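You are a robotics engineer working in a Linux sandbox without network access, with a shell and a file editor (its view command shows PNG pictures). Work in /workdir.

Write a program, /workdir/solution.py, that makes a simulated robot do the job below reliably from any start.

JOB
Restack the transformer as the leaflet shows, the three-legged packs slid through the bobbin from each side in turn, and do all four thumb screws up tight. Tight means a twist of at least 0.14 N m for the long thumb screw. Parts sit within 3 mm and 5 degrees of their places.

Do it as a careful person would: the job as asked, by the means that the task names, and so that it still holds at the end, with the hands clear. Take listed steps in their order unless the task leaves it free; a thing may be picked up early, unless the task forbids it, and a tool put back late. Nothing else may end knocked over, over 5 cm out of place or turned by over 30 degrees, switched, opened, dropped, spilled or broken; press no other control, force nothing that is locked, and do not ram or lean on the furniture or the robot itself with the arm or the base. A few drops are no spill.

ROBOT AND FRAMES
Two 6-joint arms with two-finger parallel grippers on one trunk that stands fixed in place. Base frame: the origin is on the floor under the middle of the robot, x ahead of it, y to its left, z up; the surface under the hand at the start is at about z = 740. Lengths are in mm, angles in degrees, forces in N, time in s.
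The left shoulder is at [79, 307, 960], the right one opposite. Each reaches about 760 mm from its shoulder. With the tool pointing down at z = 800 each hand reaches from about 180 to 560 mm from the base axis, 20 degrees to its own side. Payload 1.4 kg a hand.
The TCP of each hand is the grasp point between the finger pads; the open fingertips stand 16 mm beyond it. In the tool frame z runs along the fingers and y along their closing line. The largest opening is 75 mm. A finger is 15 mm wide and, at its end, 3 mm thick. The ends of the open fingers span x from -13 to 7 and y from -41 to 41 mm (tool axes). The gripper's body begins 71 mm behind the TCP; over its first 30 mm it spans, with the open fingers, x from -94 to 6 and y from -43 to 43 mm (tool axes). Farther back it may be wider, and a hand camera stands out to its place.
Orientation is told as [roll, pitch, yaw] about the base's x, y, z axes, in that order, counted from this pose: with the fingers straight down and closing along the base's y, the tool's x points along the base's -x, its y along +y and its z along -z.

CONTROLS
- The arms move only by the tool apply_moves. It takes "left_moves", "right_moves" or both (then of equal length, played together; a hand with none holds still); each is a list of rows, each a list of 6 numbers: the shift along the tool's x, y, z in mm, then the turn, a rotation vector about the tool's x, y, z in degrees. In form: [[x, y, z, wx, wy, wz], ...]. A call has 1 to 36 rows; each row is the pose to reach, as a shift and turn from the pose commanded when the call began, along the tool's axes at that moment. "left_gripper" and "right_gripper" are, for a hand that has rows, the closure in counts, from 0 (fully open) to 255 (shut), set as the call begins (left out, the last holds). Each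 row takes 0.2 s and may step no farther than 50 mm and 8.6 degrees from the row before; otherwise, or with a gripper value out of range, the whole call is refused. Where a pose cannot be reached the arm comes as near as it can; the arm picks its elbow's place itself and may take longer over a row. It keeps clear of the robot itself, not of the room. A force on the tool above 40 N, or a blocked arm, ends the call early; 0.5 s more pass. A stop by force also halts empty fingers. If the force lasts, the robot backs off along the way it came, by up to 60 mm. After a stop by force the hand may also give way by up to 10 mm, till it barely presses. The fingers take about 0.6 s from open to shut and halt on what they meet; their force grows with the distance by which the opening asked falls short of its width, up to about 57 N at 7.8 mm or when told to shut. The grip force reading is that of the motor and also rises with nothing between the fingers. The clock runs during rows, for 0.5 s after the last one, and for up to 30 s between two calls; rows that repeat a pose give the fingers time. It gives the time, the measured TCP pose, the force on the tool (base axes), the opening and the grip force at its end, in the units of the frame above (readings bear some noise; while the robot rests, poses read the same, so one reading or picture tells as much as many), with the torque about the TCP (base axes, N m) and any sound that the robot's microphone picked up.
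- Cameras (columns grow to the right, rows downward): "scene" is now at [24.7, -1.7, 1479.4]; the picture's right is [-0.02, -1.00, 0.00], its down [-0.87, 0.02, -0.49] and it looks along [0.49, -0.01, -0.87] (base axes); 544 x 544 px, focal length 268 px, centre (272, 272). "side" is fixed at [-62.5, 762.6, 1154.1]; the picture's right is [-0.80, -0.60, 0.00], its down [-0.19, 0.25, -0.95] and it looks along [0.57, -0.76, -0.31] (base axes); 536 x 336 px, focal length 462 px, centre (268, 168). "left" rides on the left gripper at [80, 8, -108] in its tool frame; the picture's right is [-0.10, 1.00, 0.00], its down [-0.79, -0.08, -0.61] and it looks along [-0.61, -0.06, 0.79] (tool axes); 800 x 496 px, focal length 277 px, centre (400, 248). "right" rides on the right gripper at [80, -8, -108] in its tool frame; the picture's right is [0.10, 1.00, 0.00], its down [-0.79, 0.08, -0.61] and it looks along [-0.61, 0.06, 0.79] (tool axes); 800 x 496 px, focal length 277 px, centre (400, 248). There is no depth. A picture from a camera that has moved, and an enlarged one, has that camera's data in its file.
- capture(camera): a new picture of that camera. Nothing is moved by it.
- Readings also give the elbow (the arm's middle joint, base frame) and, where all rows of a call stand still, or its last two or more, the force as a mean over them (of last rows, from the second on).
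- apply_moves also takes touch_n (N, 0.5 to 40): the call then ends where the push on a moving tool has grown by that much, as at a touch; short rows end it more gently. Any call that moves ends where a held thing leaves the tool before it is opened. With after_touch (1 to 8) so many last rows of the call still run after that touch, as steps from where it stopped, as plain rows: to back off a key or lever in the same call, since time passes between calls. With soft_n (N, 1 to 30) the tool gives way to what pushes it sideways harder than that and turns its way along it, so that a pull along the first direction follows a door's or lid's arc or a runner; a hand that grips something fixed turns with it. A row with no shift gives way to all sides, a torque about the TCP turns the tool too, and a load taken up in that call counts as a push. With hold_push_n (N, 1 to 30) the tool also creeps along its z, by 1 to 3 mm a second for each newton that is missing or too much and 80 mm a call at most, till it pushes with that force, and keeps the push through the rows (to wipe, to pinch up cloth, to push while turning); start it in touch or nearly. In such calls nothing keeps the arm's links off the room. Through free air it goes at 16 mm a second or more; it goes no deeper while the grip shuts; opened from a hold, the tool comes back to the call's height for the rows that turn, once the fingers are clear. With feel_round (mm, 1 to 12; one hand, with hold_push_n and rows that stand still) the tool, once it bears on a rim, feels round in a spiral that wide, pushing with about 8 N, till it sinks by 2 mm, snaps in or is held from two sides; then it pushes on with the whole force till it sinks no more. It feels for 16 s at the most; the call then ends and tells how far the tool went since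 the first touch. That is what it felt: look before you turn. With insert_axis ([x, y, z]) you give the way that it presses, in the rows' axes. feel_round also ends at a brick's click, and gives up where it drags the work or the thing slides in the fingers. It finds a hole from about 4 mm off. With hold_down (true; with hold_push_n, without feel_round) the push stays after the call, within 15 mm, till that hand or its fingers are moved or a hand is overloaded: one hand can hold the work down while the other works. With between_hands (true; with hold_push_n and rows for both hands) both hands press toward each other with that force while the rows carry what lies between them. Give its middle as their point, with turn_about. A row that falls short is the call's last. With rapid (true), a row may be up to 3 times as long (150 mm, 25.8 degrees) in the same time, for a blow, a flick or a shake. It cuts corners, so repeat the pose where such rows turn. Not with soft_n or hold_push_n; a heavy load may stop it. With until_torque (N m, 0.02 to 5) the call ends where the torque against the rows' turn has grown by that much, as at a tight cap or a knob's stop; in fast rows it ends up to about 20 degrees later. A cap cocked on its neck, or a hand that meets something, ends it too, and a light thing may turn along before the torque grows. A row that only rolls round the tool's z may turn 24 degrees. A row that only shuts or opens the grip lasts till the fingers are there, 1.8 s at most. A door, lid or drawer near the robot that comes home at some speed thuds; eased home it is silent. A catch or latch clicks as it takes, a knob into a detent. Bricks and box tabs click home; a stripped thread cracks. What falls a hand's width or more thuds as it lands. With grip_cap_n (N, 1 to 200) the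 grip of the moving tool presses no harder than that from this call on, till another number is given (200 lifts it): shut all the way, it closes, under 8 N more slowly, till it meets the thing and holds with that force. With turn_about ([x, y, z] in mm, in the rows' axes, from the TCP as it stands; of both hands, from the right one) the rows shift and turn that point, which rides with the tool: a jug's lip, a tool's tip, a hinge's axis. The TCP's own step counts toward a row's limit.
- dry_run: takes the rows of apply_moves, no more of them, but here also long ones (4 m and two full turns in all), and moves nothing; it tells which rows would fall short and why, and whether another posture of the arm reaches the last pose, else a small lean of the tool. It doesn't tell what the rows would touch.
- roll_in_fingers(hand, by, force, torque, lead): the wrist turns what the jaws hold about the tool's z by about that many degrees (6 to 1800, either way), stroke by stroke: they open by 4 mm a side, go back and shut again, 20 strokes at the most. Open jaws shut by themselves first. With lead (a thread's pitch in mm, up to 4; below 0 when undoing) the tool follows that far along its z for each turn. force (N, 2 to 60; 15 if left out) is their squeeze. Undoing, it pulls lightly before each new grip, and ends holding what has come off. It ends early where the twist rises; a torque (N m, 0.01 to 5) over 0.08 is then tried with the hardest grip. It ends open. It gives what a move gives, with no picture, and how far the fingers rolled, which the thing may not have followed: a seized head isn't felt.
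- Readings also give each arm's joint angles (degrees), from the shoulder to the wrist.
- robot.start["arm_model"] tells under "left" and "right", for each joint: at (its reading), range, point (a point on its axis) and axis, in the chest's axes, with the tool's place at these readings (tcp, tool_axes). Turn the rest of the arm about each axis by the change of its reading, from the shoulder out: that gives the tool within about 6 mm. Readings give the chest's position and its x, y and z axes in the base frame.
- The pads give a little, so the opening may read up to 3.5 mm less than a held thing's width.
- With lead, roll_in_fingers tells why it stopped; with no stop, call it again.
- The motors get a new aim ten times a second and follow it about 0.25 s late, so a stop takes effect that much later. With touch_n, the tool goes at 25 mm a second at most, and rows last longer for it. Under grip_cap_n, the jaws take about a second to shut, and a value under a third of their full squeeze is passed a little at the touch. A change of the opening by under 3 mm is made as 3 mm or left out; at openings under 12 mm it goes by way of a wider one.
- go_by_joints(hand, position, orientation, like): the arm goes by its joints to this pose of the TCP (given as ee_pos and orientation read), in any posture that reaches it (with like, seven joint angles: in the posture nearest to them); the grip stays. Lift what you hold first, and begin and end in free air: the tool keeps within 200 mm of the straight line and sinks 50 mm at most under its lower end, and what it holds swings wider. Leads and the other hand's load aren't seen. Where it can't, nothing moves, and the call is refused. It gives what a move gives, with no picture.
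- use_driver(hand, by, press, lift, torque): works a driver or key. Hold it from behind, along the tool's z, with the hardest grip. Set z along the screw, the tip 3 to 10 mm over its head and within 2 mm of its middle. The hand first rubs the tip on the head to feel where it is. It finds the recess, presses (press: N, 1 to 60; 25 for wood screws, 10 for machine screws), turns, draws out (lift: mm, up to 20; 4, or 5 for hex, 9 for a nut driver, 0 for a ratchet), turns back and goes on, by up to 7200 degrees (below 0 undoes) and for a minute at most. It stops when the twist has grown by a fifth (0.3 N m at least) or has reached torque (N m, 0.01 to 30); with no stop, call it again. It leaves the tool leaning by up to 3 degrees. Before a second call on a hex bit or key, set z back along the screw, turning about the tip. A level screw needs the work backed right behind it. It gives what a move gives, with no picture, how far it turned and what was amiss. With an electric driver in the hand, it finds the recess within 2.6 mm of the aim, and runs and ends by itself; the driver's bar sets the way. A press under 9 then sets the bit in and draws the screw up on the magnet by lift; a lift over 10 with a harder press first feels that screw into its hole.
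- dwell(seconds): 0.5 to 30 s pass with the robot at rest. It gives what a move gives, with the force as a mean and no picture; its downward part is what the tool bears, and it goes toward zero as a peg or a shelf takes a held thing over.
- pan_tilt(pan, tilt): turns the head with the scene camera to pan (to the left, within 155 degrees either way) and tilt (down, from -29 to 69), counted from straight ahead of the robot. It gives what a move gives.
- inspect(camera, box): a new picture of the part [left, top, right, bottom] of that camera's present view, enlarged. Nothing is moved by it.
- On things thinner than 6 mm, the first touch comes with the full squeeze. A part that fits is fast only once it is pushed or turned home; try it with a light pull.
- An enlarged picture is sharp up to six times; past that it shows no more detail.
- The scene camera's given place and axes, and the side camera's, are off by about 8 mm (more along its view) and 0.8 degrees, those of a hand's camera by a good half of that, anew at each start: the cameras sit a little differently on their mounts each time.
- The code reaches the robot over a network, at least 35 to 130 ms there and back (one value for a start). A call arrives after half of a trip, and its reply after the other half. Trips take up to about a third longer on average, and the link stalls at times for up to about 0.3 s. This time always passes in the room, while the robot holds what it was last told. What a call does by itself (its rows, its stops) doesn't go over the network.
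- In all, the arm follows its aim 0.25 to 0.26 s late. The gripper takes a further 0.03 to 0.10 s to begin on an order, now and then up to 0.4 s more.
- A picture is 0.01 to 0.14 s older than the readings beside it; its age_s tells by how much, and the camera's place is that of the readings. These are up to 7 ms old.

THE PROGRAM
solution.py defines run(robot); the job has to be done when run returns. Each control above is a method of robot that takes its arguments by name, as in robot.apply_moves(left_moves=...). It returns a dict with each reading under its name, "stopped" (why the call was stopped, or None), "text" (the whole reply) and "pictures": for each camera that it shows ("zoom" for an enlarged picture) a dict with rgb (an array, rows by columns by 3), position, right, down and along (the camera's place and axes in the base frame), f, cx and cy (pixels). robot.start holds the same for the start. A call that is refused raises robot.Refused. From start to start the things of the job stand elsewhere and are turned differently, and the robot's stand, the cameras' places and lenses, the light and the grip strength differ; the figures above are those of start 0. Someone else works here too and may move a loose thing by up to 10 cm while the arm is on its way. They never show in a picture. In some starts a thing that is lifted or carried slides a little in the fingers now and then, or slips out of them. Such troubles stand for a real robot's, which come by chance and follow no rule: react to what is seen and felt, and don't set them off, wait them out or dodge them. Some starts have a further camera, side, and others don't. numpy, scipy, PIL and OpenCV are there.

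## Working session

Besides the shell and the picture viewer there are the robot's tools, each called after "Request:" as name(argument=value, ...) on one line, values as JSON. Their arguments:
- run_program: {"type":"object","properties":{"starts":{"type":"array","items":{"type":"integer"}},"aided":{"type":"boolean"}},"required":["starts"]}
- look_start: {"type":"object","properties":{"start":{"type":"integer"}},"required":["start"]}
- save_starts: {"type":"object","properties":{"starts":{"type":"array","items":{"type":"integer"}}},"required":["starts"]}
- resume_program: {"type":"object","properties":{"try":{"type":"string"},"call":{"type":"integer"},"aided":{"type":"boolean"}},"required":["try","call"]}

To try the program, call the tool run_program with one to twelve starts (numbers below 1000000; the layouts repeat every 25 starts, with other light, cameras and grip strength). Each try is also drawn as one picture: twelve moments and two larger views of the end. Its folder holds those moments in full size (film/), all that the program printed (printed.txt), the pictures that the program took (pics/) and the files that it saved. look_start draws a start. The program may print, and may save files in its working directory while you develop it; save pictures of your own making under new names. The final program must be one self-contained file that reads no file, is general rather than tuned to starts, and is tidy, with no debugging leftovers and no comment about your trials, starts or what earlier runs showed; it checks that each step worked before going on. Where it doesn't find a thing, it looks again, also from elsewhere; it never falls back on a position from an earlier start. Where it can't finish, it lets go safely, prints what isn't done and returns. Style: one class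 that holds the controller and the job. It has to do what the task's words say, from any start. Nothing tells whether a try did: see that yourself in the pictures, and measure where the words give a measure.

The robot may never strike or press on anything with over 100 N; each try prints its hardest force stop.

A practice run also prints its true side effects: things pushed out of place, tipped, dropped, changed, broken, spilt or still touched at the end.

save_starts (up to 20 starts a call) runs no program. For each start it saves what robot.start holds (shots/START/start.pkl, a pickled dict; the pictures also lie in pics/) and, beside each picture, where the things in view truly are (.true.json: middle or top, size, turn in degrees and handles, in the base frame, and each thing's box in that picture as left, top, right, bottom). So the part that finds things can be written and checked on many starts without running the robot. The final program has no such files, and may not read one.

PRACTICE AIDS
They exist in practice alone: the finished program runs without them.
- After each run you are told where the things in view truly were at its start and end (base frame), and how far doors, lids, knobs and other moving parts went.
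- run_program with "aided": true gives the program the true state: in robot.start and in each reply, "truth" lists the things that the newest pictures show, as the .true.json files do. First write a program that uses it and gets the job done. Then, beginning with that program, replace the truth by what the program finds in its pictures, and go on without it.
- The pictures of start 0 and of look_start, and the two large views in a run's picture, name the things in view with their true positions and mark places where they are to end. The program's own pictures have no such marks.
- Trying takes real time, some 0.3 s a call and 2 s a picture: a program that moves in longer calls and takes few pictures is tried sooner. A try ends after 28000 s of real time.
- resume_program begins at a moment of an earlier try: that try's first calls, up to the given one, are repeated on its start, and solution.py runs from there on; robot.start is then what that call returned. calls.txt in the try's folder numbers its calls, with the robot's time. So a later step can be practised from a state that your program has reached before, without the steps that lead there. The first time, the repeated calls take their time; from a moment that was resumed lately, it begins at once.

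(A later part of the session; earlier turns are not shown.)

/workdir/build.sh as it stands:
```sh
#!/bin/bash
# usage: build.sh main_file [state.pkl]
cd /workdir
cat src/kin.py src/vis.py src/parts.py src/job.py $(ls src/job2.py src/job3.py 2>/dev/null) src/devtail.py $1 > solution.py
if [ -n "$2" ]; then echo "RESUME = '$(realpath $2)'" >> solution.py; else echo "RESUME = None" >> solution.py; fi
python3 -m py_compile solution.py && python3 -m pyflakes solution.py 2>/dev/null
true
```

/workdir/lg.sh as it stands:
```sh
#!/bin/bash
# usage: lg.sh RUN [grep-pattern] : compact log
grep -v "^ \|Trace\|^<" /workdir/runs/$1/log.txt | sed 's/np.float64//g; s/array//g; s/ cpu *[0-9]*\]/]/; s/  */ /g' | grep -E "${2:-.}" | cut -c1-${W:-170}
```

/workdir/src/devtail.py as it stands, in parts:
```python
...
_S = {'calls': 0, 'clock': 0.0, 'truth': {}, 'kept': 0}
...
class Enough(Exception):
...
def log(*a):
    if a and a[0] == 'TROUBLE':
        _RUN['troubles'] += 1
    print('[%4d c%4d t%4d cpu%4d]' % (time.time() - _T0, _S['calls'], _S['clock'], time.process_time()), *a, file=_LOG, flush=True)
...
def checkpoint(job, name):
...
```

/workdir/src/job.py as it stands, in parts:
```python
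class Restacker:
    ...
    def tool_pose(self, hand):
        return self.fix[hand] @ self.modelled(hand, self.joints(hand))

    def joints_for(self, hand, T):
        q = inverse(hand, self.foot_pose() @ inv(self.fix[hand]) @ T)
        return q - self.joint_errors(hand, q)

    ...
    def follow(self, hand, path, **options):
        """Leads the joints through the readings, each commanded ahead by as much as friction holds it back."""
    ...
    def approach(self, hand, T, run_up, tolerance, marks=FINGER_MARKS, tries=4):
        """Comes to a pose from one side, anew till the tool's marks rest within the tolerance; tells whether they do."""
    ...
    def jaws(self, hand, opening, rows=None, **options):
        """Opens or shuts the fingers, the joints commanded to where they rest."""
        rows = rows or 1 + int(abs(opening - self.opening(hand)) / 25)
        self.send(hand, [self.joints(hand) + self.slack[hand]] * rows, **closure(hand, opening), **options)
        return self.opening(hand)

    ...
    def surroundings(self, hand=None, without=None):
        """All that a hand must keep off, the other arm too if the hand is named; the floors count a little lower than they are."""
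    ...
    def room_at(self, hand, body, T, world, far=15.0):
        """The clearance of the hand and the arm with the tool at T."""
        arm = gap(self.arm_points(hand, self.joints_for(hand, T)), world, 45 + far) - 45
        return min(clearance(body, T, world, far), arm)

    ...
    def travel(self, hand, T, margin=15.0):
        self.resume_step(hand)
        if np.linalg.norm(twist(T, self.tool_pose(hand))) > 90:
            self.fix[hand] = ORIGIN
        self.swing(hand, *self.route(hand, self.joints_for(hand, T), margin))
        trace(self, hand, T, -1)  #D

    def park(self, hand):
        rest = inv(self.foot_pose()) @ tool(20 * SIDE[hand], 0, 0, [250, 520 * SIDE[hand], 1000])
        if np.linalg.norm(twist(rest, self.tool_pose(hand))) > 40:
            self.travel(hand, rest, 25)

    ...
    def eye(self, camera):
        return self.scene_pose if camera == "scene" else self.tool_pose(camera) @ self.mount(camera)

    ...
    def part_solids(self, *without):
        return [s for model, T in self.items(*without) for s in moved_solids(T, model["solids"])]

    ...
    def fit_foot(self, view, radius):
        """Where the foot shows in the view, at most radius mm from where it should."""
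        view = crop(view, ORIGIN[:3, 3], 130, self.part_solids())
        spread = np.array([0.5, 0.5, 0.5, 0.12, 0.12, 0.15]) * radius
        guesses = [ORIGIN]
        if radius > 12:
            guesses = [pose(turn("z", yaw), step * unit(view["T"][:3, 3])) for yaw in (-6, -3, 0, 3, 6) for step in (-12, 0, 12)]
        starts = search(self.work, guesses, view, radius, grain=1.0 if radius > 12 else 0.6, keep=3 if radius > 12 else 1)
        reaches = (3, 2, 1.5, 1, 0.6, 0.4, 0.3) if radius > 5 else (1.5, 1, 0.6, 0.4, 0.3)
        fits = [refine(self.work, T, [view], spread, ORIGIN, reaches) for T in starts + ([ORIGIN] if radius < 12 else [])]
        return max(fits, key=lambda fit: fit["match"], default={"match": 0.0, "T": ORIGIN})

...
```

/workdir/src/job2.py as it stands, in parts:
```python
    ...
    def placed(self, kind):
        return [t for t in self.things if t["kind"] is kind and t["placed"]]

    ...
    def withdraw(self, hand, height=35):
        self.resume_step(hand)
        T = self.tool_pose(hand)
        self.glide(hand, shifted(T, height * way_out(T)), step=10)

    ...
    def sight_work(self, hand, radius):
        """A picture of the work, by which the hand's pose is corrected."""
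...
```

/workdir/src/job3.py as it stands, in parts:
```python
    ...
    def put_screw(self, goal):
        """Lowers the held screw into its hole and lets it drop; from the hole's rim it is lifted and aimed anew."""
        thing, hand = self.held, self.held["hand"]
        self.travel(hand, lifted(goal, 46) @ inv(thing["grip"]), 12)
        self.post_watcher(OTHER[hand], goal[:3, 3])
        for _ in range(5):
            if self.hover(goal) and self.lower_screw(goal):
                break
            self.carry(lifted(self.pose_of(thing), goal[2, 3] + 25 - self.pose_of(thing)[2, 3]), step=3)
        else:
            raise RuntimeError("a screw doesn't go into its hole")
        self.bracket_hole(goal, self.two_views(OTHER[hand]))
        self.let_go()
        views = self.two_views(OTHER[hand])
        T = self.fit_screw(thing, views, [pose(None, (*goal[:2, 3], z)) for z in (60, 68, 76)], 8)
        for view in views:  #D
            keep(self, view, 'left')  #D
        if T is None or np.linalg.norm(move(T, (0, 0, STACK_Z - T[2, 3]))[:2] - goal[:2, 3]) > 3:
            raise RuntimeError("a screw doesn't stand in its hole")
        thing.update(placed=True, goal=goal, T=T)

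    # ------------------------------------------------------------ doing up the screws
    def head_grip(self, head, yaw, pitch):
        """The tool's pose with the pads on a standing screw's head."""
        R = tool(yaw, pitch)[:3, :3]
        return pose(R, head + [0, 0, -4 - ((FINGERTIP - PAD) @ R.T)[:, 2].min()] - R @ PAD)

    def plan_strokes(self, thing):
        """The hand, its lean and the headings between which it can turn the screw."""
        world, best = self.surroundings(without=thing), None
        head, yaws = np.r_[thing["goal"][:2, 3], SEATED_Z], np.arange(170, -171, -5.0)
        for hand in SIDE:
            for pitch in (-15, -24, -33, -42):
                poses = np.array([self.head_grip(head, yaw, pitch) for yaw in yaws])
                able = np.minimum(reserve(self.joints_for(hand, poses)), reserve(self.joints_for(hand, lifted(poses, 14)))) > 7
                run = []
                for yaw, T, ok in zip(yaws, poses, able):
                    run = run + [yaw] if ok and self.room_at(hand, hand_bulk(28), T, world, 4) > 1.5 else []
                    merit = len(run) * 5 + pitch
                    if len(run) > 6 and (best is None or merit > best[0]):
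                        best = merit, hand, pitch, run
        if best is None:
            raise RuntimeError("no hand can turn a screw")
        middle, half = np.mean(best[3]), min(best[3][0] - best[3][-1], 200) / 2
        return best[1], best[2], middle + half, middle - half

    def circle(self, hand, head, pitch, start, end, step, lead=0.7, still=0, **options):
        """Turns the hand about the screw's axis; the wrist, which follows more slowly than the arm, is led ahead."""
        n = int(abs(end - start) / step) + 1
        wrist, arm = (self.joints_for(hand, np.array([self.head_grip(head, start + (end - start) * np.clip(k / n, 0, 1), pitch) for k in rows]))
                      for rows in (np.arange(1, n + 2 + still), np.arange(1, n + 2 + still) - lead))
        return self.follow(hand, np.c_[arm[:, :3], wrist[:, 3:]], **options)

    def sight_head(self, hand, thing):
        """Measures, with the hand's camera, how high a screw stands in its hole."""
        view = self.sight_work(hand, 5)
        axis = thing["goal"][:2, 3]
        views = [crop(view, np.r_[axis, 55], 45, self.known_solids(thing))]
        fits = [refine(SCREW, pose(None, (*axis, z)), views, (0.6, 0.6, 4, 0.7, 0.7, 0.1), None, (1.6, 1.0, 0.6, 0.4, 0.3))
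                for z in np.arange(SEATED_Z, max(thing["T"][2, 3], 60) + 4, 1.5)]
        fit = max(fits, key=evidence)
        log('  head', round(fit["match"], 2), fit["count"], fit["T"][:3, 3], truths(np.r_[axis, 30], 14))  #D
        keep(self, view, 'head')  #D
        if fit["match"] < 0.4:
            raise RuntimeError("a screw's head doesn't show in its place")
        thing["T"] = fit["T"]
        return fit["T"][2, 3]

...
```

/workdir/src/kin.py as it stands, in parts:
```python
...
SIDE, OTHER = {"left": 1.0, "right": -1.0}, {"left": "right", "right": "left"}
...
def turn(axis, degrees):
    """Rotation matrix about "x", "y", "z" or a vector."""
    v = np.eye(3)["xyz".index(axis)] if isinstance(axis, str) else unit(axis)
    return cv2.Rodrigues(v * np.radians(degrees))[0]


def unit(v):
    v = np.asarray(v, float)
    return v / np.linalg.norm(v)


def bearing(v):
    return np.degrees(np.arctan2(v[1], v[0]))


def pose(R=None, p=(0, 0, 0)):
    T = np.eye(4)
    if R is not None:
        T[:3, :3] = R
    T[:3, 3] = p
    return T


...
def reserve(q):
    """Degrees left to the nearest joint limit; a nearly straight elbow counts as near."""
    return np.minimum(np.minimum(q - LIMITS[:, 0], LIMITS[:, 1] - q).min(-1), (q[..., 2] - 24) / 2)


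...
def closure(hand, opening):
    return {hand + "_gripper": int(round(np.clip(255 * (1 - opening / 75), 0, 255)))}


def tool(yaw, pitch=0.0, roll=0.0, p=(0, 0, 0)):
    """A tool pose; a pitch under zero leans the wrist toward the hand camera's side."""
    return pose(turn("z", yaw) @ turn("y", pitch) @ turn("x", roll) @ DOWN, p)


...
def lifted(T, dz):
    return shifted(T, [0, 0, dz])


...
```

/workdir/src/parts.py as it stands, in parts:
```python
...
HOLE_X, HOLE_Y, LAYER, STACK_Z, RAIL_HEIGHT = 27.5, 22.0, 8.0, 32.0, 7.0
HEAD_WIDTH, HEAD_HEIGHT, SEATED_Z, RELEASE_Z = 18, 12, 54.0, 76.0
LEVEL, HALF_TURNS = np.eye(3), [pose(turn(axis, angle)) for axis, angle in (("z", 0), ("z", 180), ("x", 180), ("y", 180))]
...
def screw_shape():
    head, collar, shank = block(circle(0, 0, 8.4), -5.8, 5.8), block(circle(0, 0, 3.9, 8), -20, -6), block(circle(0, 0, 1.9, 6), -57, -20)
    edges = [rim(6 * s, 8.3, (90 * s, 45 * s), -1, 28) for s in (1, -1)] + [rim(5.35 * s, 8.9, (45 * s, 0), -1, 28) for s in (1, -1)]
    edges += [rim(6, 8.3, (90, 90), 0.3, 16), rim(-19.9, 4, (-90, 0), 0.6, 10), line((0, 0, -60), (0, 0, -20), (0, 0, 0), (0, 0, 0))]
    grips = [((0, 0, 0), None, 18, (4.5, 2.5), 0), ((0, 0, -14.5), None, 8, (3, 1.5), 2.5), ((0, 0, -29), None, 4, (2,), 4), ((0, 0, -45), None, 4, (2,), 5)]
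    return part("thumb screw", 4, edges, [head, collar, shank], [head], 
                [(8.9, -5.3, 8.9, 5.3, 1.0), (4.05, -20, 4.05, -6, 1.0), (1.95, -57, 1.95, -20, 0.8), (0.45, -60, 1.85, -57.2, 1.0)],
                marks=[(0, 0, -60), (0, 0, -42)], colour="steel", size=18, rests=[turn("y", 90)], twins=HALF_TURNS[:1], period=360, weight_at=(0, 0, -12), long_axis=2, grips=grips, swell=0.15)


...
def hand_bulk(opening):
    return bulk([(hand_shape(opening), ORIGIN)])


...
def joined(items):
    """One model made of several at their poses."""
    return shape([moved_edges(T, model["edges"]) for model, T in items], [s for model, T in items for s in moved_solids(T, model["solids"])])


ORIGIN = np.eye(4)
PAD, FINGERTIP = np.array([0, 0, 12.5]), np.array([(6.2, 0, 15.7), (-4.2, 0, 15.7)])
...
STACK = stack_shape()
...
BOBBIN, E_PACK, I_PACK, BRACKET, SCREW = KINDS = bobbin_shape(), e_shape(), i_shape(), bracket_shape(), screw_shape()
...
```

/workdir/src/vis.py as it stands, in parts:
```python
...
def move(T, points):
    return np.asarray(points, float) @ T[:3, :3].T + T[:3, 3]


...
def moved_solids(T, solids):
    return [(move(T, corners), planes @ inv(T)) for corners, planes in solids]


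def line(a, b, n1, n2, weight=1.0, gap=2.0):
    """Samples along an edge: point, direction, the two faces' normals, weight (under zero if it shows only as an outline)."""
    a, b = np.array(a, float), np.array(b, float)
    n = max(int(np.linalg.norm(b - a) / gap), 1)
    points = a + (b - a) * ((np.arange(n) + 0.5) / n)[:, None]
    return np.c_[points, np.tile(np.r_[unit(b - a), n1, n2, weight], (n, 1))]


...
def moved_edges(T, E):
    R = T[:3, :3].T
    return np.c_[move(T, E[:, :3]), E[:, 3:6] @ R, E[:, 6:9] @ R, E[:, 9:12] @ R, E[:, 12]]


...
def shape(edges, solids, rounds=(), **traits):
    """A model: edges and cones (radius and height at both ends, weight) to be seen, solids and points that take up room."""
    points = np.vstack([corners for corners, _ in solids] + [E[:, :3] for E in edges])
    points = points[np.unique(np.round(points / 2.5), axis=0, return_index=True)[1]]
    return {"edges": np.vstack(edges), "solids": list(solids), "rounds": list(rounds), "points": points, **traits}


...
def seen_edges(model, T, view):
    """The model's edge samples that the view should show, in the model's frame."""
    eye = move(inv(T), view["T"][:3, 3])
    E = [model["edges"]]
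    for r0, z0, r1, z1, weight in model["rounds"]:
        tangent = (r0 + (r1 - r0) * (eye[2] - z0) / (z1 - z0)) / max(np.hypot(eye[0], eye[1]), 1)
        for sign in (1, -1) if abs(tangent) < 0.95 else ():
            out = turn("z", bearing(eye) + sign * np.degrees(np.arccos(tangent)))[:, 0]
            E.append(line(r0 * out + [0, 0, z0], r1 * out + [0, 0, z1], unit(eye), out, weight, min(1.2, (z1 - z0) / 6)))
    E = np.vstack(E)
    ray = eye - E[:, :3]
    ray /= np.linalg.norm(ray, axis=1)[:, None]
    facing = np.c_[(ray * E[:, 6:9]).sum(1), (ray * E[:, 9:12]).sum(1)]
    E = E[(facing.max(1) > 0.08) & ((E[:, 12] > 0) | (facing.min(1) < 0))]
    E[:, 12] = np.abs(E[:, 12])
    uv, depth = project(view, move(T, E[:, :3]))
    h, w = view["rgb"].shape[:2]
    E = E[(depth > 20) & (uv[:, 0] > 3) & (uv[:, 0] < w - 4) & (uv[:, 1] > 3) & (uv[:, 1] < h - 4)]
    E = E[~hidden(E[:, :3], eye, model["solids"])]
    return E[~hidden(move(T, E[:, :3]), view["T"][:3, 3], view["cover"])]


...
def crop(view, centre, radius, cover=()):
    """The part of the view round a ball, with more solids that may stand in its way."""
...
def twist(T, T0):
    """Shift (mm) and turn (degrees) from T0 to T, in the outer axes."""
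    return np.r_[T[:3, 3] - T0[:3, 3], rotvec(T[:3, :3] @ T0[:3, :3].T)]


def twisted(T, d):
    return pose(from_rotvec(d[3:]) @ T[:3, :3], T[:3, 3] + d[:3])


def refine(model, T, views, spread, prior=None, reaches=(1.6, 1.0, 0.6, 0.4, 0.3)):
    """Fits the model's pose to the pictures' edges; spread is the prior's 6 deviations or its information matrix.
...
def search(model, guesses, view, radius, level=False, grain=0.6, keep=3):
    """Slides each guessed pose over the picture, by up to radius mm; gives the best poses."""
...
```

```bash
cd /workdir && python3 - <<'EOF'
s = open('src/job3.py').read()
old = s[s.index("    def head_grip(self"):s.index("    def sight_head")]
new = '''    def head_grip(self, head, yaw, pitch):
        """The tool's pose with the pads on a standing screw's head."""
        R = tool(yaw, pitch)[:3, :3]
        return pose(R, head + [0, 0, -3 - ((FINGERTIP - PAD) @ R.T)[:, 2].min()] - R @ PAD)

    def plan_strokes(self, thing):
        """The hand, its lean and the headings between which it can turn the screw."""
        world, best = self.surroundings(without=thing), None
        head, yaws = np.r_[thing["goal"][:2, 3], SEATED_Z], np.arange(170, -171, -5.0)
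        for hand in SIDE:
            for pitch in (-15, -24, -33, -42):
                poses = np.array([self.head_grip(head, yaw, pitch) for yaw in yaws])
                able = np.minimum(reserve(self.joints_for(hand, poses)), reserve(self.joints_for(hand, lifted(poses, 20)))) > 7
                run = []
                for yaw, T, ok in zip(yaws, poses, able):
                    run = run + [yaw] if ok and self.room_at(hand, hand_bulk(OPEN_ON_HEAD), T, world, 4) > 2 else []
                    merit = min(len(run), 40) * 5 + 1.5 * pitch
                    if len(run) > 6 and (best is None or merit > best[0]):
                        best = merit, hand, pitch, run
        if best is None:
            raise RuntimeError("no hand can turn a screw")
        return best[1], best[2], best[3][0], best[3][-1]

    def circle(self, course, height, start, end, sink=0.0, step=7.5, **options):
        """Turns the hand about the screw's axis, easing in and out; the wrist, which follows more slowly than the arm, is led ahead."""
        hand, n = course["hand"], int(abs(end - start) / step) + 2
        done = np.cumsum(np.r_[0, 0.5, np.ones(n - 2), 0.5]) / (n - 1)
        paths = []
        for lag in (0.45, 0.0):
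            shares = np.interp(np.arange(1, n + 2) - lag, np.arange(n + 1), done)
            paths.append([self.course_joints(course, height - sink * share, start + share * (end - start)) for share in shares])
        if not self.follow(hand, np.c_[np.array(paths[0])[:, :3], np.array(paths[1])[:, 3:]], **options):
            raise RuntimeError("the %s arm was stopped: %s" % (hand, self.reply["stopped"]))

    def course_joints(self, course, height, yaw):
        """The joints for a grip on the head at that height and heading; the hand's correction becomes the one seen there."""
        if course["fixes"]:
            self.fix[course["hand"]] = course["shift"] @ twisted(ORIGIN, np.array(
                [np.interp(yaw, course["yaws"][:len(course["fixes"])], column) for column in np.transpose(course["fixes"])]))
        return self.joints_for(course["hand"], self.head_grip(np.r_[course["axis"], height], yaw, course["pitch"]))

    def set_course(self, thing):
        """Goes through a stroke above the screw, noting at a few headings where the hand truly is; ends with the fingers round the head."""
        hand, pitch, start, end = self.plan_strokes(thing)
        yaws = np.linspace(end, start, 2 + int((start - end) / 70))
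        course = {"hand": hand, "pitch": pitch, "axis": thing["goal"][:2, 3], "yaws": yaws, "fixes": [], "shift": ORIGIN}
        above = max(t["T"][2, 3] for t in self.placed(SCREW)) + 15
        log('COURSE', hand, pitch, start, end, course["axis"])  #D
        self.park(OTHER[hand])
        self.travel(hand, self.head_grip(np.r_[course["axis"], above + 12], end, pitch), 12)
        self.jaws(hand, OPEN_ON_HEAD, grip_cap_n=200)
        self.sight_work(hand, 8)
        for earlier, yaw in zip(np.r_[end, yaws], yaws):
            self.circle(course, above, earlier, yaw)
            self.sight_head(hand, thing)
            course["fixes"].append(twist(self.fix[hand], ORIGIN))
        self.approach(hand, self.head_grip(np.r_[course["axis"], thing["T"][2, 3]], start, pitch), (0, 0, 8), 1.5, tries=3)
        return course

'''
s = s.replace(old, new)
open('src/job3.py', 'w').write(s)
s = open('src/parts.py').read()
s = s.replace("HEAD_WIDTH, HEAD_HEIGHT, SEATED_Z, RELEASE_Z = 18, 12, 54.0, 76.0", "HEAD_WIDTH, HEAD_HEIGHT, OPEN_ON_HEAD, PITCH, SEATED_Z, RELEASE_Z = 18, 12, 32, 0.7, 54.0, 76.0")
open('src/parts.py', 'w').write(s)
EOF
cat > exp/m4.py <<'EOF'
def tell(job, c, z, yaw, tag):
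    r, hand = job.reply, c['hand']
    head = np.r_[c['axis'], z]
    T = job.head_grip(head, yaw, c['pitch'])
    t = [(x['centre'][2], x['yaw']) for x in _S['last_truth'] if 'long' in x['name'] and np.linalg.norm(np.array(x['centre'][:2]) - _S['foot'][:2] - head[:2]) < 20]
    f = [(x['centre'][:2], x['yaw']) for x in _S['last_truth'] if 'foot' in x['name']]
    F = np.array(r.get(hand + '_mean force', r[hand + '_wrist_force']))
    tz = r[hand + '_torque'][2] + np.cross(job.tool_pose(hand)[:3, 3] - head, F)[2] / 1000
    log(tag, 'tq', r[hand + '_torque'], 'ax %.2f' % tz, 'F', F, 'o', r[hand + '_opening'], r[hand + '_grip_force'], 'miss', twist(job.tool_pose(hand), T).round(1), t, f, r['stopped'])
    if f and np.linalg.norm(np.array(f[0][0]) - _S['foot'][:2]) > 4:
        raise Enough()
    return tz
def main(job):
    thing = [t for t in job.things if t['kind'] is SCREW and t['placed']][1]
    job.withdraw('left')
    c = job.set_course(thing)
    hand, start, end, z = c['hand'], c['yaws'][-1], c['yaws'][0], thing['T'][2, 3]
    log(np.array(c['fixes']), job.slack[hand])
    for step in (7.5, 7.5, 7.5, 11, 11):
        job.circle(c, z, start, end, step=step, rapid=step > 8, **closure(hand, 15.5))
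        tell(job, c, z, end, 'fwd %s' % step)
        job.circle(c, z, end, start, step=step, rapid=step > 8, **closure(hand, OPEN_ON_HEAD))
        tell(job, c, z, start, 'back')
    z = job.sight_head(hand, thing)
    checkpoint(job, 'seated')
    yaw = start
    for k in range(2):
        job.circle(c, z, yaw, yaw - 3)
        yaw -= 3
        tell(job, c, z, yaw, 'free')
    print(job.reply['text'][-900:])
    for opening, n in ((14, 5), (12, 5), (0, 8)):
        job.jaws(hand, 26, 2)
        job.jaws(hand, opening, 3)
        for k in range(n):
            job.circle(c, z, yaw, yaw - 3)
            yaw -= 3
            if tell(job, c, z, yaw, 'grip%s' % opening) > 0.9:
                break
    job.jaws(hand, 30, 3)
    job.sight_head(hand, thing)
    job.withdraw(hand)
BUDGET, TROUBLES = 1500, 2
EOF
./build.sh exp/m4.py runs/024_start0/state_0915_seated.pkl
```

```text
(no output)
```

Request:
resume_program(try="024_start0", call=915, aided=true)

```text
start 0: the program ran to its end; ended at 1291 s after 11 calls; force stops 0; side effects: none; picture: runs/026_start0/film.png
truly, at the start (base frame, mm): wound bobbin middle [403.0, 68.0, 779.0], turned -15.0 degrees; straight core pack middle [415.0, 285.0, 763.0], turned -90.0 degrees; three-legged core pack middle [415.0, -135.0, 763.0], turned -90.0 degrees; straight core pack middle [415.0, -225.0, 763.0], turned -90.0 degrees; three-legged core pack middle [415.0, 195.0, 763.0], turned 90.0 degrees; straight core pack middle [520.0, 285.0, 763.0], turned -90.0 degrees; three-legged core pack middle [520.0, -135.0, 763.0], turned -90.0 degrees; straight core pack middle [520.0, -225.0, 763.0], turned -90.0 degrees; three-legged core pack middle [520.0, 195.0, 763.0], turned 90.0 degrees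; clamp bracket middle [506.0, -349.0, 759.0], turned -158.0 degrees; clamp bracket middle [526.0, 440.0, 754.0], turned 172.0 degrees; long thumb screw middle [669.0, -81.0, 753.0], turned 0.0 degrees; long thumb screw middle [645.0, -159.0, 758.0], turned -40.0 degrees; long thumb screw middle [659.0, -13.0, 754.0], turned -26.0 degrees; long thumb screw middle [588.0, -223.0, 758.0], turned -163.0 degrees; transformer parts board middle [500.0, 30.0, 766.0], turned -90.0 degrees
truly, at the end (base frame, mm): wound bobbin middle [510.0, 30.0, 791.0], turned 90.0 degrees; straight core pack middle [510.0, 52.0, 778.0], turned -90.0 degrees; three-legged core pack middle [510.0, 24.0, 778.0], turned -90.0 degrees; straight core pack middle [510.0, 8.0, 786.0], turned -90.0 degrees; three-legged core pack middle [510.0, 36.0, 786.0], turned 90.0 degrees; straight core pack middle [510.0, 52.0, 794.0], turned -90.0 degrees; three-legged core pack middle [510.0, 24.0, 794.0], turned -90.0 degrees; straight core pack middle [510.0, 7.0, 802.0], turned -90.0 degrees; three-legged core pack middle [510.0, 36.0, 802.0], turned 90.0 degrees; clamp bracket middle [510.0, 6.0, 813.0], turned -90.0 degrees; clamp bracket middle [510.0, 55.0, 813.0], turned 90.0 degrees; long thumb screw middle [483.0, 52.0, 806.0], turned 59.0 degrees; long thumb screw middle [483.0, 8.0, 806.0], turned -80.0 degrees; long thumb screw middle [538.0, 8.0, 802.0], turned -49.0 degrees; long thumb screw middle [538.0, 52.0, 806.0], turned 148.0 degrees; transformer foot middle [510.0, 30.0, 763.0], turned -90.0 degrees
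lution.py", line 2097, in run
    main(job)
    ~~~~^^^^^
  File "solution.py", line 2118, in main
    log(np.array(c['fixes']), job.slack[hand])
    ~~~^^^^^^^^^^^^^^^^^^^^^^^^^^^^^^^^^^^^^^^
  File "solution.py", line 2020, in log
    if a and a[0] == 'TROUBLE':
             ^^^^^^^^^^^^^^^^^
ValueError: The truth value of an array with more than one element is ambiguous. Use a.any() or a.all()
```

```bash
cd /workdir && W=200 ./lg.sh 026_start0 | head -30; sed -i "s/    if a and a\[0\] == 'TROUBLE':/    if a and isinstance(a[0], str) and a[0] == 'TROUBLE':/" src/devtail.py; ./build.sh exp/m4.py runs/024_start0/state_0915_seated.pkl
```

```text
[ 2 c 916 t1275] COURSE left -42 25.0 -90.0 [ 27.5 -22. ]
[ 10 c 919 t1280] work left 0.39 141 [ 3.92 -0.25 -1.6 0.33 -0.95 0.65]
[ 10 c 919 t1280] again 0.43 125 [-0.01 0.01 -0.01 0.02 -0.01 0.02]
[ 13 c 921 t1282] work left 0.57 197 [-1.35 2.98 0.95 0.16 -0.11 -0.14]
[ 13 c 921 t1282] again 0.58 196 [-0. 0.01 0.02 0.01 -0.01 0.01]
[ 13 c 921 t1282] head 0.53 51 [ 27.46 -22.02 54.7 ] ['long 28 -22 28 y-49 t0']
[ 18 c 923 t1285] work left 0.58 216 [-0.35 -0.37 2.12 -0.38 0.46 0.49]
[ 18 c 923 t1285] again 0.64 184 [-0.1 0.11 0.21 0.12 0.41 -0.18]
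[ 18 c 923 t1285] head 0.59 76 [ 27.42 -22.19 54.87] ['long 28 -22 28 y-49 t0']
[ 22 c 925 t1288] work left 0.58 187 [-1.42 -1.65 -2.35 -0.58 0.03 -0.54]
[ 23 c 925 t1288] again 0.59 176 [-0.06 -0.06 0.07 -0.06 0.01 -0.09]
[ 23 c 925 t1288] head 0.55 75 [ 27.58 -22.14 54.81] ['long 28 -22 28 y-49 t0']
ValueError: The truth value of an with more than one element is ambiguous. Use a.any() or a.all()
```

Request:
resume_program(try="024_start0", call=915, aided=true)

```text
start 0: the program ran to its end; ended at 1281 s after 4 calls; force stops 0; side effects: none; picture: runs/027_start0/film.png
truly, at the start (base frame, mm): wound bobbin middle [403.0, 68.0, 779.0], turned -15.0 degrees; straight core pack middle [415.0, 285.0, 763.0], turned -90.0 degrees; three-legged core pack middle [415.0, -135.0, 763.0], turned -90.0 degrees; straight core pack middle [415.0, -225.0, 763.0], turned -90.0 degrees; three-legged core pack middle [415.0, 195.0, 763.0], turned 90.0 degrees; straight core pack middle [520.0, 285.0, 763.0], turned -90.0 degrees; three-legged core pack middle [520.0, -135.0, 763.0], turned -90.0 degrees; straight core pack middle [520.0, -225.0, 763.0], turned -90.0 degrees; three-legged core pack middle [520.0, 195.0, 763.0], turned 90.0 degrees; clamp bracket middle [506.0, -349.0, 759.0], turned -158.0 degrees; clamp bracket middle [526.0, 440.0, 754.0], turned 172.0 degrees; long thumb screw middle [669.0, -81.0, 753.0], turned 0.0 degrees; long thumb screw middle [645.0, -159.0, 758.0], turned -40.0 degrees; long thumb screw middle [659.0, -13.0, 754.0], turned -26.0 degrees; long thumb screw middle [588.0, -223.0, 758.0], turned -163.0 degrees; transformer parts board middle [500.0, 30.0, 766.0], turned -90.0 degrees
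truly, at the end (base frame, mm): wound bobbin middle [510.0, 30.0, 791.0], turned 90.0 degrees; straight core pack middle [510.0, 52.0, 778.0], turned -90.0 degrees; three-legged core pack middle [510.0, 24.0, 778.0], turned -90.0 degrees; straight core pack middle [510.0, 8.0, 786.0], turned -90.0 degrees; three-legged core pack middle [510.0, 36.0, 786.0], turned 90.0 degrees; straight core pack middle [510.0, 52.0, 794.0], turned -90.0 degrees; three-legged core pack middle [510.0, 24.0, 794.0], turned -90.0 degrees; straight core pack middle [510.0, 7.0, 802.0], turned -90.0 degrees; three-legged core pack middle [510.0, 36.0, 802.0], turned 90.0 degrees; clamp bracket middle [510.0, 6.0, 813.0], turned -90.0 degrees; clamp bracket middle [510.0, 55.0, 813.0], turned 90.0 degrees; long thumb screw middle [483.0, 52.0, 806.0], turned 59.0 degrees; long thumb screw middle [483.0, 8.0, 806.0], turned -80.0 degrees; long thumb screw middle [538.0, 8.0, 802.0], turned -49.0 degrees; long thumb screw middle [538.0, 52.0, 806.0], turned 148.0 degrees; transformer foot middle [510.0, 30.0, 763.0], turned -90.0 degrees
n run
    main(job)
    ~~~~^^^^^
  File "solution.py", line 2116, in main
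    c = job.set_course(thing)
  File "solution.py", line 1976, in set_course
    self.sight_work(hand, 8)
    ~~~~~~~~~~~~~~~^^^^^^^^^
  File "solution.py", line 1586, in sight_work
    raise RuntimeError("the foot doesn't show in the %s hand's picture" % hand)
RuntimeError: the foot doesn't show in the left hand's picture
```

```bash
cd /workdir && W=230 ./lg.sh 027_start0 | head -70; cat runs/027_start0/printed.txt | tail -20
```

```text
[ 1 c 916 t1275] COURSE left -42 25.0 -90.0 [ 27.5 -22. ]
[ 8 c 919 t1280] work left 0.35 142 [ 4.66 0.95 -0.91 0.03 0.16 0.58]
[ 8 c 919 t1280] again 0.38 118 [-0. 0.01 -0.02 0. 0.02 0.02]
RuntimeError: the foot doesn't show in the left hand's picture
n run
    main(job)
    ~~~~^^^^^
  File "solution.py", line 2116, in main
    c = job.set_course(thing)
  File "solution.py", line 1976, in set_course
    self.sight_work(hand, 8)
    ~~~~~~~~~~~~~~~^^^^^^^^^
  File "solution.py", line 1586, in sight_work
    raise RuntimeError("the foot doesn't show in the %s hand's picture" % hand)
RuntimeError: the foot doesn't show in the left hand's picture
```

```bash
cd /workdir && cat t12.py dev.py off.py
```

```text
import sys
exec(open('/workdir/dev.py').read())
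run=sys.argv[1]; calls=[int(a) for a in sys.argv[3:]]; tag=sys.argv[2]
V=[v for v in views(run,tag) if v['call'] in calls]
ims=[]
for v in V:
    v=dict(v); img=(255*(v['rgb']/255.)**(1/1.4)).astype(np.uint8)
    if os.environ.get('D','1')=='1':
        items=[(FOOT,ORIGIN)]+[(KINDS[t['kind']],t['T']) for t in v['things'] if np.linalg.norm(t['T'][:3,3]-(v['T'][:3,3]+170*v['T'][:3,2]))<160]
        for k,(m,T) in enumerate(items):
            o=[s for j,(m2,T2) in enumerate(items) if j!=k for s in moved_solids(T2,m2['solids'])]
            E=seen_edges(m,T,dict(v,cover=v['cover']+o))
            for a,b in project(v,move(T,E[:,:3]))[0]:
                cv2.circle(img,(int(a*16),int(b*16)),14,[(0,255,0),(255,0,255),(0,255,255),(255,0,0)][k%4],-1,cv2.LINE_AA,4)
    cv2.putText(img,'%s %d'%(v['tag'],v['call']),(5,20),0,0.6,(255,255,0),2)
    ims.append(img)
show(ims,2,float(os.environ.get('S',1)))
import sys,pickle,os,time,glob
for _f in ('kin','vis','parts','arm'):
    if os.path.exists(f'/workdir/src/{_f}.py'): exec(compile(open(f'/workdir/src/{_f}.py').read(),_f,'exec'))
from PIL import Image
np.set_printoptions(precision=2,suppress=True,linewidth=200)
def load(run):
    D=pickle.load(open(f'/workdir/runs/{run}/data.pkl','rb'))
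    for d in D: d['pic']['rgb']=cv2.imdecode(d['pic']['rgb'],1)
    return D
def show(ims,cols=2,scale=1.0,out='/workdir/tmp/a.png'):
    ims=[cv2.resize(i,None,fx=scale,fy=scale,interpolation=cv2.INTER_AREA if scale<1 else cv2.INTER_CUBIC) for i in ims]
    ims=[np.dstack([i]*3) if i.ndim==2 else i for i in ims]
    w=max(i.shape[1] for i in ims);h=max(i.shape[0] for i in ims)
    m=np.zeros((h*((len(ims)+cols-1)//cols),w*cols,3),np.uint8)
    for k,i in enumerate(ims): m[(k//cols)*h:(k//cols)*h+i.shape[0],(k%cols)*w:(k%cols)*w+i.shape[1]]=i
    Image.fromarray(m).save(out)
def draw(view,items,img=None,others=(),gain=1.0):
    img=(255*(view['rgb']/255.)**(1/gain)).astype(np.uint8) if img is None else img
    for k,(m,T) in enumerate(items):
        E=seen_edges(m,T,view)
        for u,v in project(view,move(T,E[:,:3]))[0]:
            cv2.circle(img,(int(u*16),int(v*16)),14,[(0,255,0),(255,0,255),(0,255,255),(255,0,0)][k%4],-1,cv2.LINE_AA,4)
    return img
def ortho(view,T,x,y,res=10,grid=0):
    u,v=np.meshgrid(np.arange(x[0],x[1],1/res),np.arange(y[1],y[0],-1/res))
    img=sample(view['rgb'],project(view,move(T,np.dstack([u,v,0*u])))[0])
    if grid:
        for a in np.arange(np.ceil(x[0]/grid)*grid,x[1],grid):
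            for b in np.arange(np.ceil(y[0]/grid)*grid,y[1],grid):
                cv2.circle(img,(int(round((a-x[0])*res)),int(round((y[1]-b)*res))),2 if a==0 or b==0 else 1,(0,255,0) if a%10==0 and b%10==0 else (255,0,255),-1)
    return img
def fit_shape(build,par,free,groups,spread,reaches=(1.2,0.8,0.5,0.3,0.3),others=()):
    """groups: list of [views,T]"""
    par=dict(par)
    for reach in reaches:
        M=build(**par); Ms=[build(**{**par,k:par[k]+1e-4}) for k in free]
        H=np.eye(len(free))*0.05; g=np.zeros(len(free)); ms=[]
        for G in groups:
            f=refine(M,G[1],G[0],spread,reaches=(reach,reach)); G[1]=T=f['T']; ms.append(f['match'])
            Js=[];ys=[];ws=[]
            for v in G[0]:
                E=seen_edges(M,T,v); Es=[seen_edges(m,T,v) for m in Ms]
                if not len(E) or any(len(e)!=len(E) for e in Es): continue
                P,uv,n,depth=edge_geometry(v,T,E); sc=v['f']/depth
                off,firm=edge_offsets(v,uv,n,max(reach*np.median(sc),1.5))
                lat=np.c_[n,-((uv-v['c'])*n).sum(1)/v['f']]@v['T'][:3,:3].T
                J=np.c_[lat,np.radians(np.cross(P-T[:3,3],lat)),np.array([np.clip(((move(T,e[:,:3])-P)*lat).sum(1)/1e-4,-3,3) for e in Es]).T]
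                y=off/sc; Js.append(J);ys.append(y);ws.append(firm*E[:,12]/(1+(y/(0.5*reach))**2)**2)
            if not Js: continue
            J=np.vstack(Js);y=np.concatenate(ys);w=np.concatenate(ws)
            A=J.T@(J*w[:,None]);b=J.T@(w*y);A[:6,:6]+=np.diag(0.1/np.array(spread)**2)
            K=A[6:,:6]@np.linalg.inv(A[:6,:6]); H+=A[6:,6:]-K@A[:6,6:]; g+=b[6:]-K@b[:6]
        d=np.linalg.solve(H,g)
        for k,x in zip(free,d): par[k]+=x
    print({k:round(float(par[k]),2) for k in free},'match',np.round(np.mean(ms),3))
    return par
def views(run,tag=None):
    out=[]
    with open(f'/workdir/runs/{run}/views.pkl','rb') as f:
        while True:
            try: d=pickle.load(f)
            except EOFError: break
            d['n']=len(out); out.append(d)
    out=[d for d in out if tag is None or d['tag'].startswith(tag)]
    for d in out: d['rgb']=cv2.imdecode(d['rgb'],1); d['cache']={}
    return out
# offline helper: loads the built program's definitions and a saved state
import os,sys
os.chdir('/workdir/tmp')
exec(open('/workdir/dev.py').read())
for _f in ('job','job2','job3'):
    pass
exec(compile(''.join(open(f'/workdir/src/{f}.py').read() for f in ('job','job2','job3','devtail') if os.path.exists(f'/workdir/src/{f}.py')),'jobs','exec'))
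_LOG=sys.stdout
def keep(*a,**k): pass
def trace(*a,**k): pass
def state(run,name):
    return restore(None,glob.glob(f'/workdir/runs/{run}/state_*{name}.pkl')[0])
```

```bash
cd /workdir && sed -i 's/items=\[(FOOT,ORIGIN)\]/items=[(FOOT if any(t["kind"] in (1,2) for t in v["things"]) else STACK,ORIGIN)]/' t12.py && python3 t12.py 027_start0 nofoot 919 && cp tmp/a.png tmp/b.png && python3 t12.py 026_start0 head 921 923 925
```

```text
(no output)
```

View /workdir/tmp/b.png

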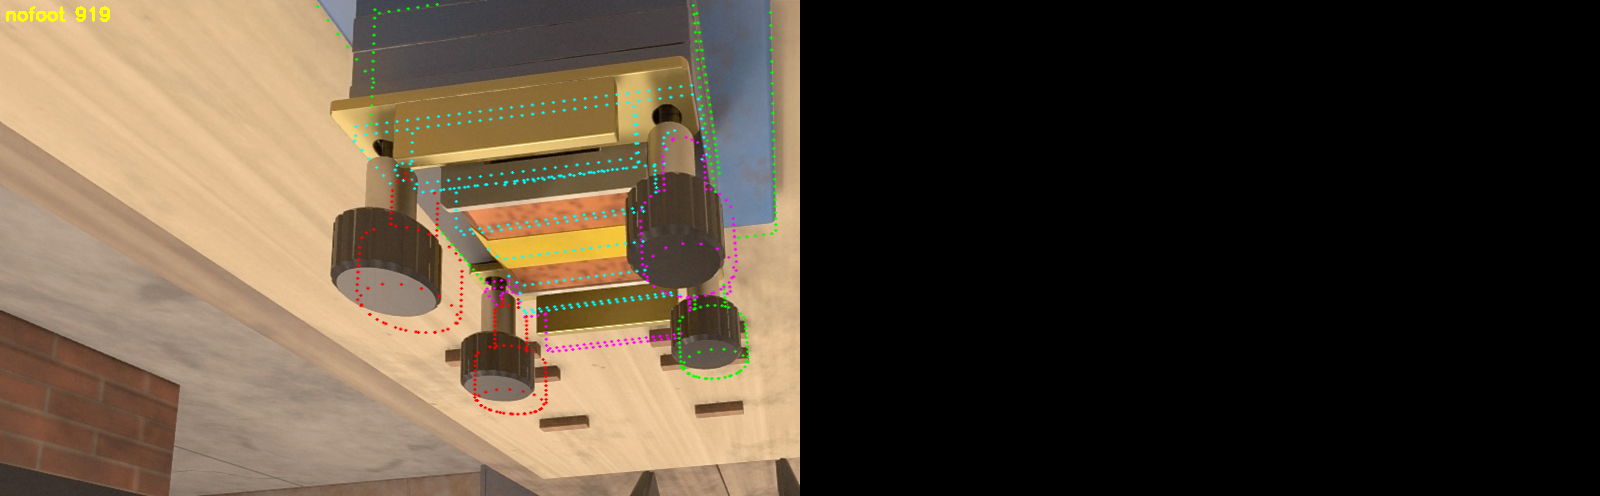

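View /workdir/tmp/a.png

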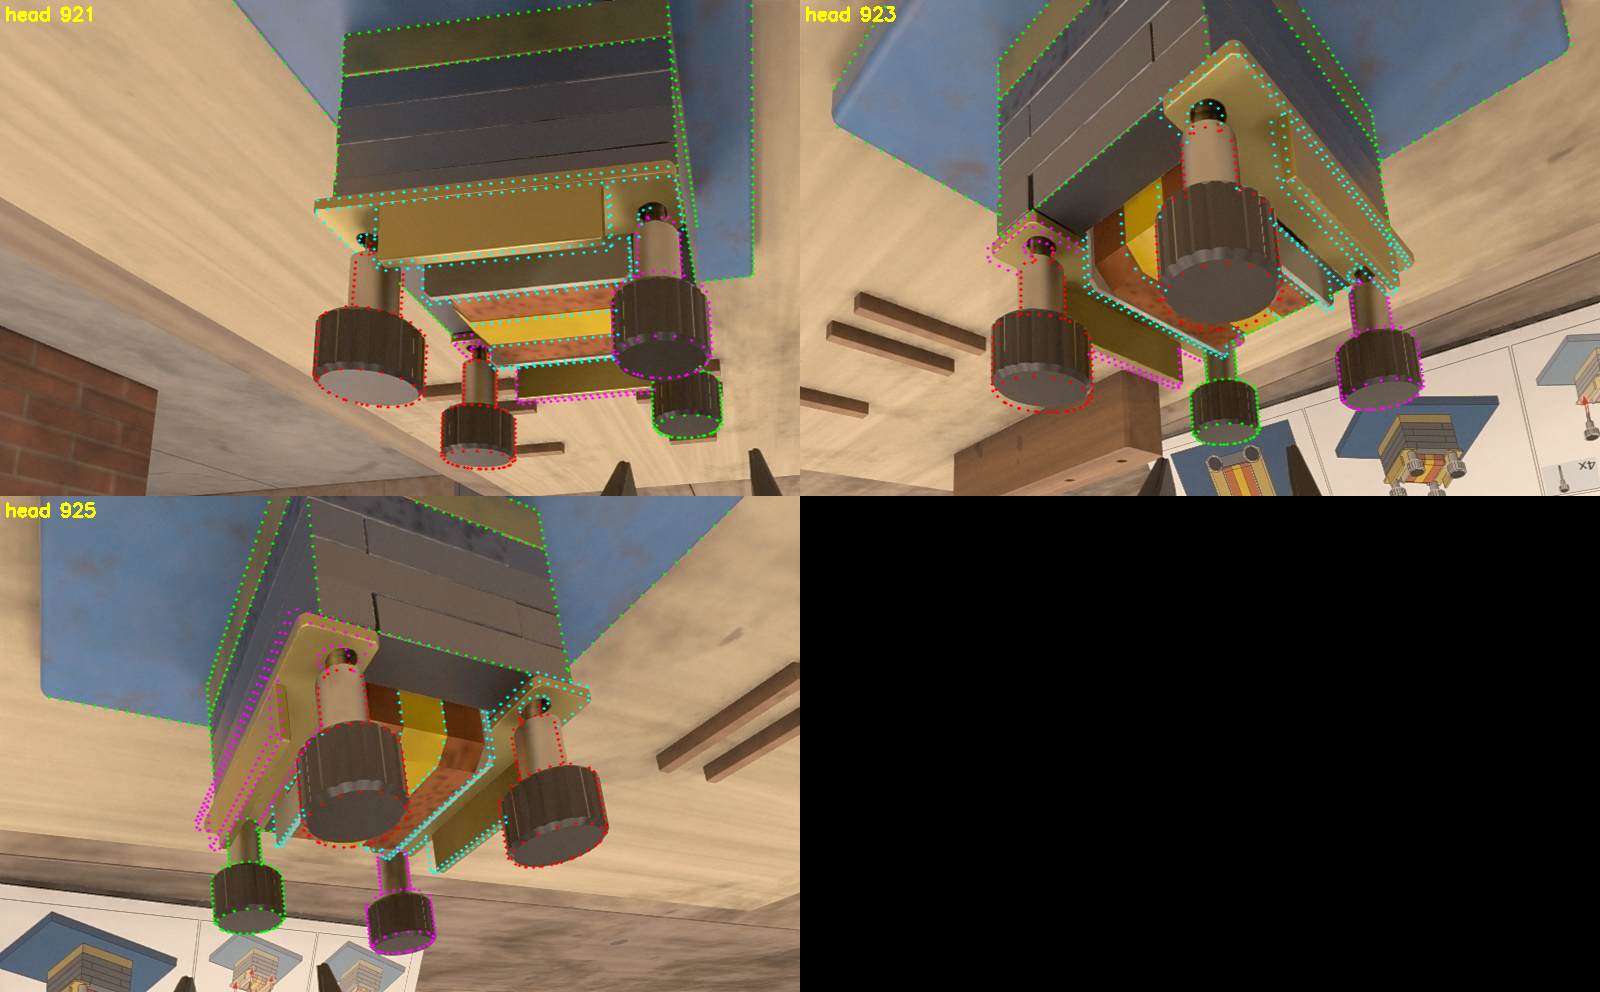

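```bash
cd /workdir && python3 - <<'EOF'
def sub(path, a, b, n=1):
    s = open(path).read()
    assert s.count(a) >= 1, (path, a)
    open(path, 'w').write(s.replace(a, b) if n == 0 else s.replace(a, b, n))
sub('src/vis.py', '''    for r0, z0, r1, z1, weight in model["rounds"]:
        tangent = (r0 + (r1 - r0) * (eye[2] - z0) / (z1 - z0)) / max(np.hypot(eye[0], eye[1]), 1)
        for sign in (1, -1) if abs(tangent) < 0.95 else ():
            out = turn("z", bearing(eye) + sign * np.degrees(np.arccos(tangent)))[:, 0]
            E.append(line(r0 * out + [0, 0, z0], r1 * out + [0, 0, z1], unit(eye), out, weight, min(1.2, (z1 - z0) / 6)))
''', '''    for base, r0, r1, height, weight in model["rounds"]:
        sight = eye - base
        tangent = (r0 + (r1 - r0) * sight[2] / height) / max(np.hypot(sight[0], sight[1]), 1)
        for sign in (1, -1) if abs(tangent) < 0.95 else ():
            out = turn("z", bearing(sight) + sign * np.degrees(np.arccos(tangent)))[:, 0]
            E.append(line(base + r0 * out, base + r1 * out + [0, 0, height], unit(sight), out, weight, min(1.2, height / 6)))
''')
sub('src/vis.py', 'edges and cones (radius and height at both ends, weight) to be seen', 'edges and upright cones (base, both radii, height, weight) to be seen')
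sub('src/parts.py', '''[head], 
                [(8.9, -5.3, 8.9, 5.3, 1.0), (4.05, -20, 4.05, -6, 1.0), (1.95, -57, 1.95, -20, 0.8), (0.45, -60, 1.85, -57.2, 1.0)],''', '''[head],
                [((0, 0, -5.3), 8.9, 8.9, 10.6, 1.0), ((0, 0, -20), 4.05, 4.05, 14, 1.0), ((0, 0, -57), 1.95, 1.95, 37, 0.8), ((0, 0, -60), 0.45, 1.85, 2.8, 1.0)],''')
sub('src/parts.py', '''    """One model made of several at their poses."""
    return shape([moved_edges(T, model["edges"]) for model, T in items], [s for model, T in items for s in moved_solids(T, model["solids"])])''',
'''    """One model made of several at their upright poses."""
    return shape([moved_edges(T, model["edges"]) for model, T in items], [s for model, T in items for s in moved_solids(T, model["solids"])],
                 [(move(T, base), *rest) for model, T in items for base, *rest in model["rounds"]])''')
sub('src/job.py', '''        """Where the foot shows in the view, at most radius mm from where it should."""
        view = crop(view, ORIGIN[:3, 3], 130, self.part_solids())
''', '''        """Where the foot shows in the view, at most radius mm from where it should; once all the screws are in, they help."""
        view, screws = crop(view, ORIGIN[:3, 3], 130, self.part_solids()), self.placed(SCREW)
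        model = joined([(STACK, ORIGIN)] + [(SCREW, t["T"]) for t in screws]) if len(screws) == SCREW["count"] else self.work
''')
sub('src/job.py', 'starts = search(self.work, guesses, view', 'starts = search(model, guesses, view')
sub('src/job.py', 'fits = [refine(self.work, T, [view], spread, ORIGIN, reaches)', 'fits = [refine(model, T, [view], spread, ORIGIN, reaches)')
sub('src/job3.py', '''        thing.update(placed=True, goal=goal, T=T)
''', '''        thing.update(placed=True, goal=goal, T=pose(None, (*goal[:2, 3], T[2, 3])))
''')
sub('src/job3.py', '''        thing["T"] = fit["T"]
        return fit["T"][2, 3]''', '''        thing["T"] = pose(None, (*axis, fit["T"][2, 3]))
        return fit["T"][2, 3]''')
sub('src/job3.py', 'np.r_[course["axis"], above + 12], end', 'np.r_[course["axis"], above + 6], end')
sub('exp/m4.py', "    job.withdraw('left')\n", "    job.withdraw('left')\n    for t in job.placed(SCREW):\n        t['T'] = pose(None, (*t['goal'][:2, 3], t['T'][2, 3]))\n")
EOF
./build.sh exp/m4.py runs/024_start0/state_0915_seated.pkl
```

```text
(no output)
```

Request:
resume_program(try="024_start0", call=915, aided=true)

```text
start 0: the program ran to its end; ended at 1367 s after 51 calls; force stops 0; side effects: none; picture: runs/028_start0/film.png
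truly, at the start (base frame, mm): wound bobbin middle [403.0, 68.0, 779.0], turned -15.0 degrees; straight core pack middle [415.0, 285.0, 763.0], turned -90.0 degrees; three-legged core pack middle [415.0, -135.0, 763.0], turned -90.0 degrees; straight core pack middle [415.0, -225.0, 763.0], turned -90.0 degrees; three-legged core pack middle [415.0, 195.0, 763.0], turned 90.0 degrees; straight core pack middle [520.0, 285.0, 763.0], turned -90.0 degrees; three-legged core pack middle [520.0, -135.0, 763.0], turned -90.0 degrees; straight core pack middle [520.0, -225.0, 763.0], turned -90.0 degrees; three-legged core pack middle [520.0, 195.0, 763.0], turned 90.0 degrees; clamp bracket middle [506.0, -349.0, 759.0], turned -158.0 degrees; clamp bracket middle [526.0, 440.0, 754.0], turned 172.0 degrees; long thumb screw middle [669.0, -81.0, 753.0], turned 0.0 degrees; long thumb screw middle [645.0, -159.0, 758.0], turned -40.0 degrees; long thumb screw middle [659.0, -13.0, 754.0], turned -26.0 degrees; long thumb screw middle [588.0, -223.0, 758.0], turned -163.0 degrees; transformer parts board middle [500.0, 30.0, 766.0], turned -90.0 degrees
truly, at the end (base frame, mm): wound bobbin middle [510.0, 30.0, 791.0], turned 90.0 degrees; straight core pack middle [510.0, 52.0, 778.0], turned -90.0 degrees; three-legged core pack middle [510.0, 24.0, 778.0], turned -90.0 degrees; straight core pack middle [510.0, 8.0, 786.0], turned -90.0 degrees; three-legged core pack middle [510.0, 36.0, 786.0], turned 90.0 degrees; straight core pack middle [510.0, 52.0, 794.0], turned -90.0 degrees; three-legged core pack middle [510.0, 24.0, 794.0], turned -90.0 degrees; straight core pack middle [510.0, 7.0, 802.0], turned -90.0 degrees; three-legged core pack middle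 [510.0, 36.0, 802.0], turned 90.0 degrees; clamp bracket middle [510.0, 6.0, 813.0], turned -90.0 degrees; clamp bracket middle [510.0, 55.0, 813.0], turned 90.0 degrees; long thumb screw middle [483.0, 52.0, 806.0], turned 59.0 degrees; long thumb screw middle [483.0, 8.0, 806.0], turned -80.0 degrees; long thumb screw middle [538.0, 8.0, 801.0], turned 72.0 degrees; long thumb screw middle [538.0, 52.0, 806.0], turned 148.0 degrees; transformer foot middle [510.0, 30.0, 763.0], turned -90.0 degrees
clock: 1335.8
left_ee_pos: [532.9, 4.1, 842.0]
left_orientation: [0.1, -41.7, 20.6]
left_wrist_force: [3.5, -2.4, -0.3]
left_torque: [0.03, 0.01, 0.03]
left_opening: 32.0
left_grip_force: 0.0
left_joint angles: [39.0, 55.2, 0.0, 59.6, 41.1, 125.1, 51.9]
left_elbow: [244.1, 151.0, 1111.0]
right_ee_pos: [252.3, -519.3, 1000.5]
right_orientation: [1.1, -1.2, -21.4]
right_wrist_force: [0.4, 0.4, 0.3]
right_torque: [-0.05, 0.02, -0.03]
right_opening: 26.1
right_grip_force: 0.1
right_joint angles: [-46.0, 12.6, 0.0, 85.7, 81.1, 88.5, -24.6]
right_elbow: [114.0, -356.1, 1217.9]
left joints allow a turn about the tool's z of: [170.0, -60.0]
chest position: [-0.1, -0.0, 960.0]
chest axes: [[1.0, 0.0, 0.0], [0.0, 1.0, 0.0], [0.0, 0.0, 1.0]]
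head pan, tilt: [0.1, 57.9]
```

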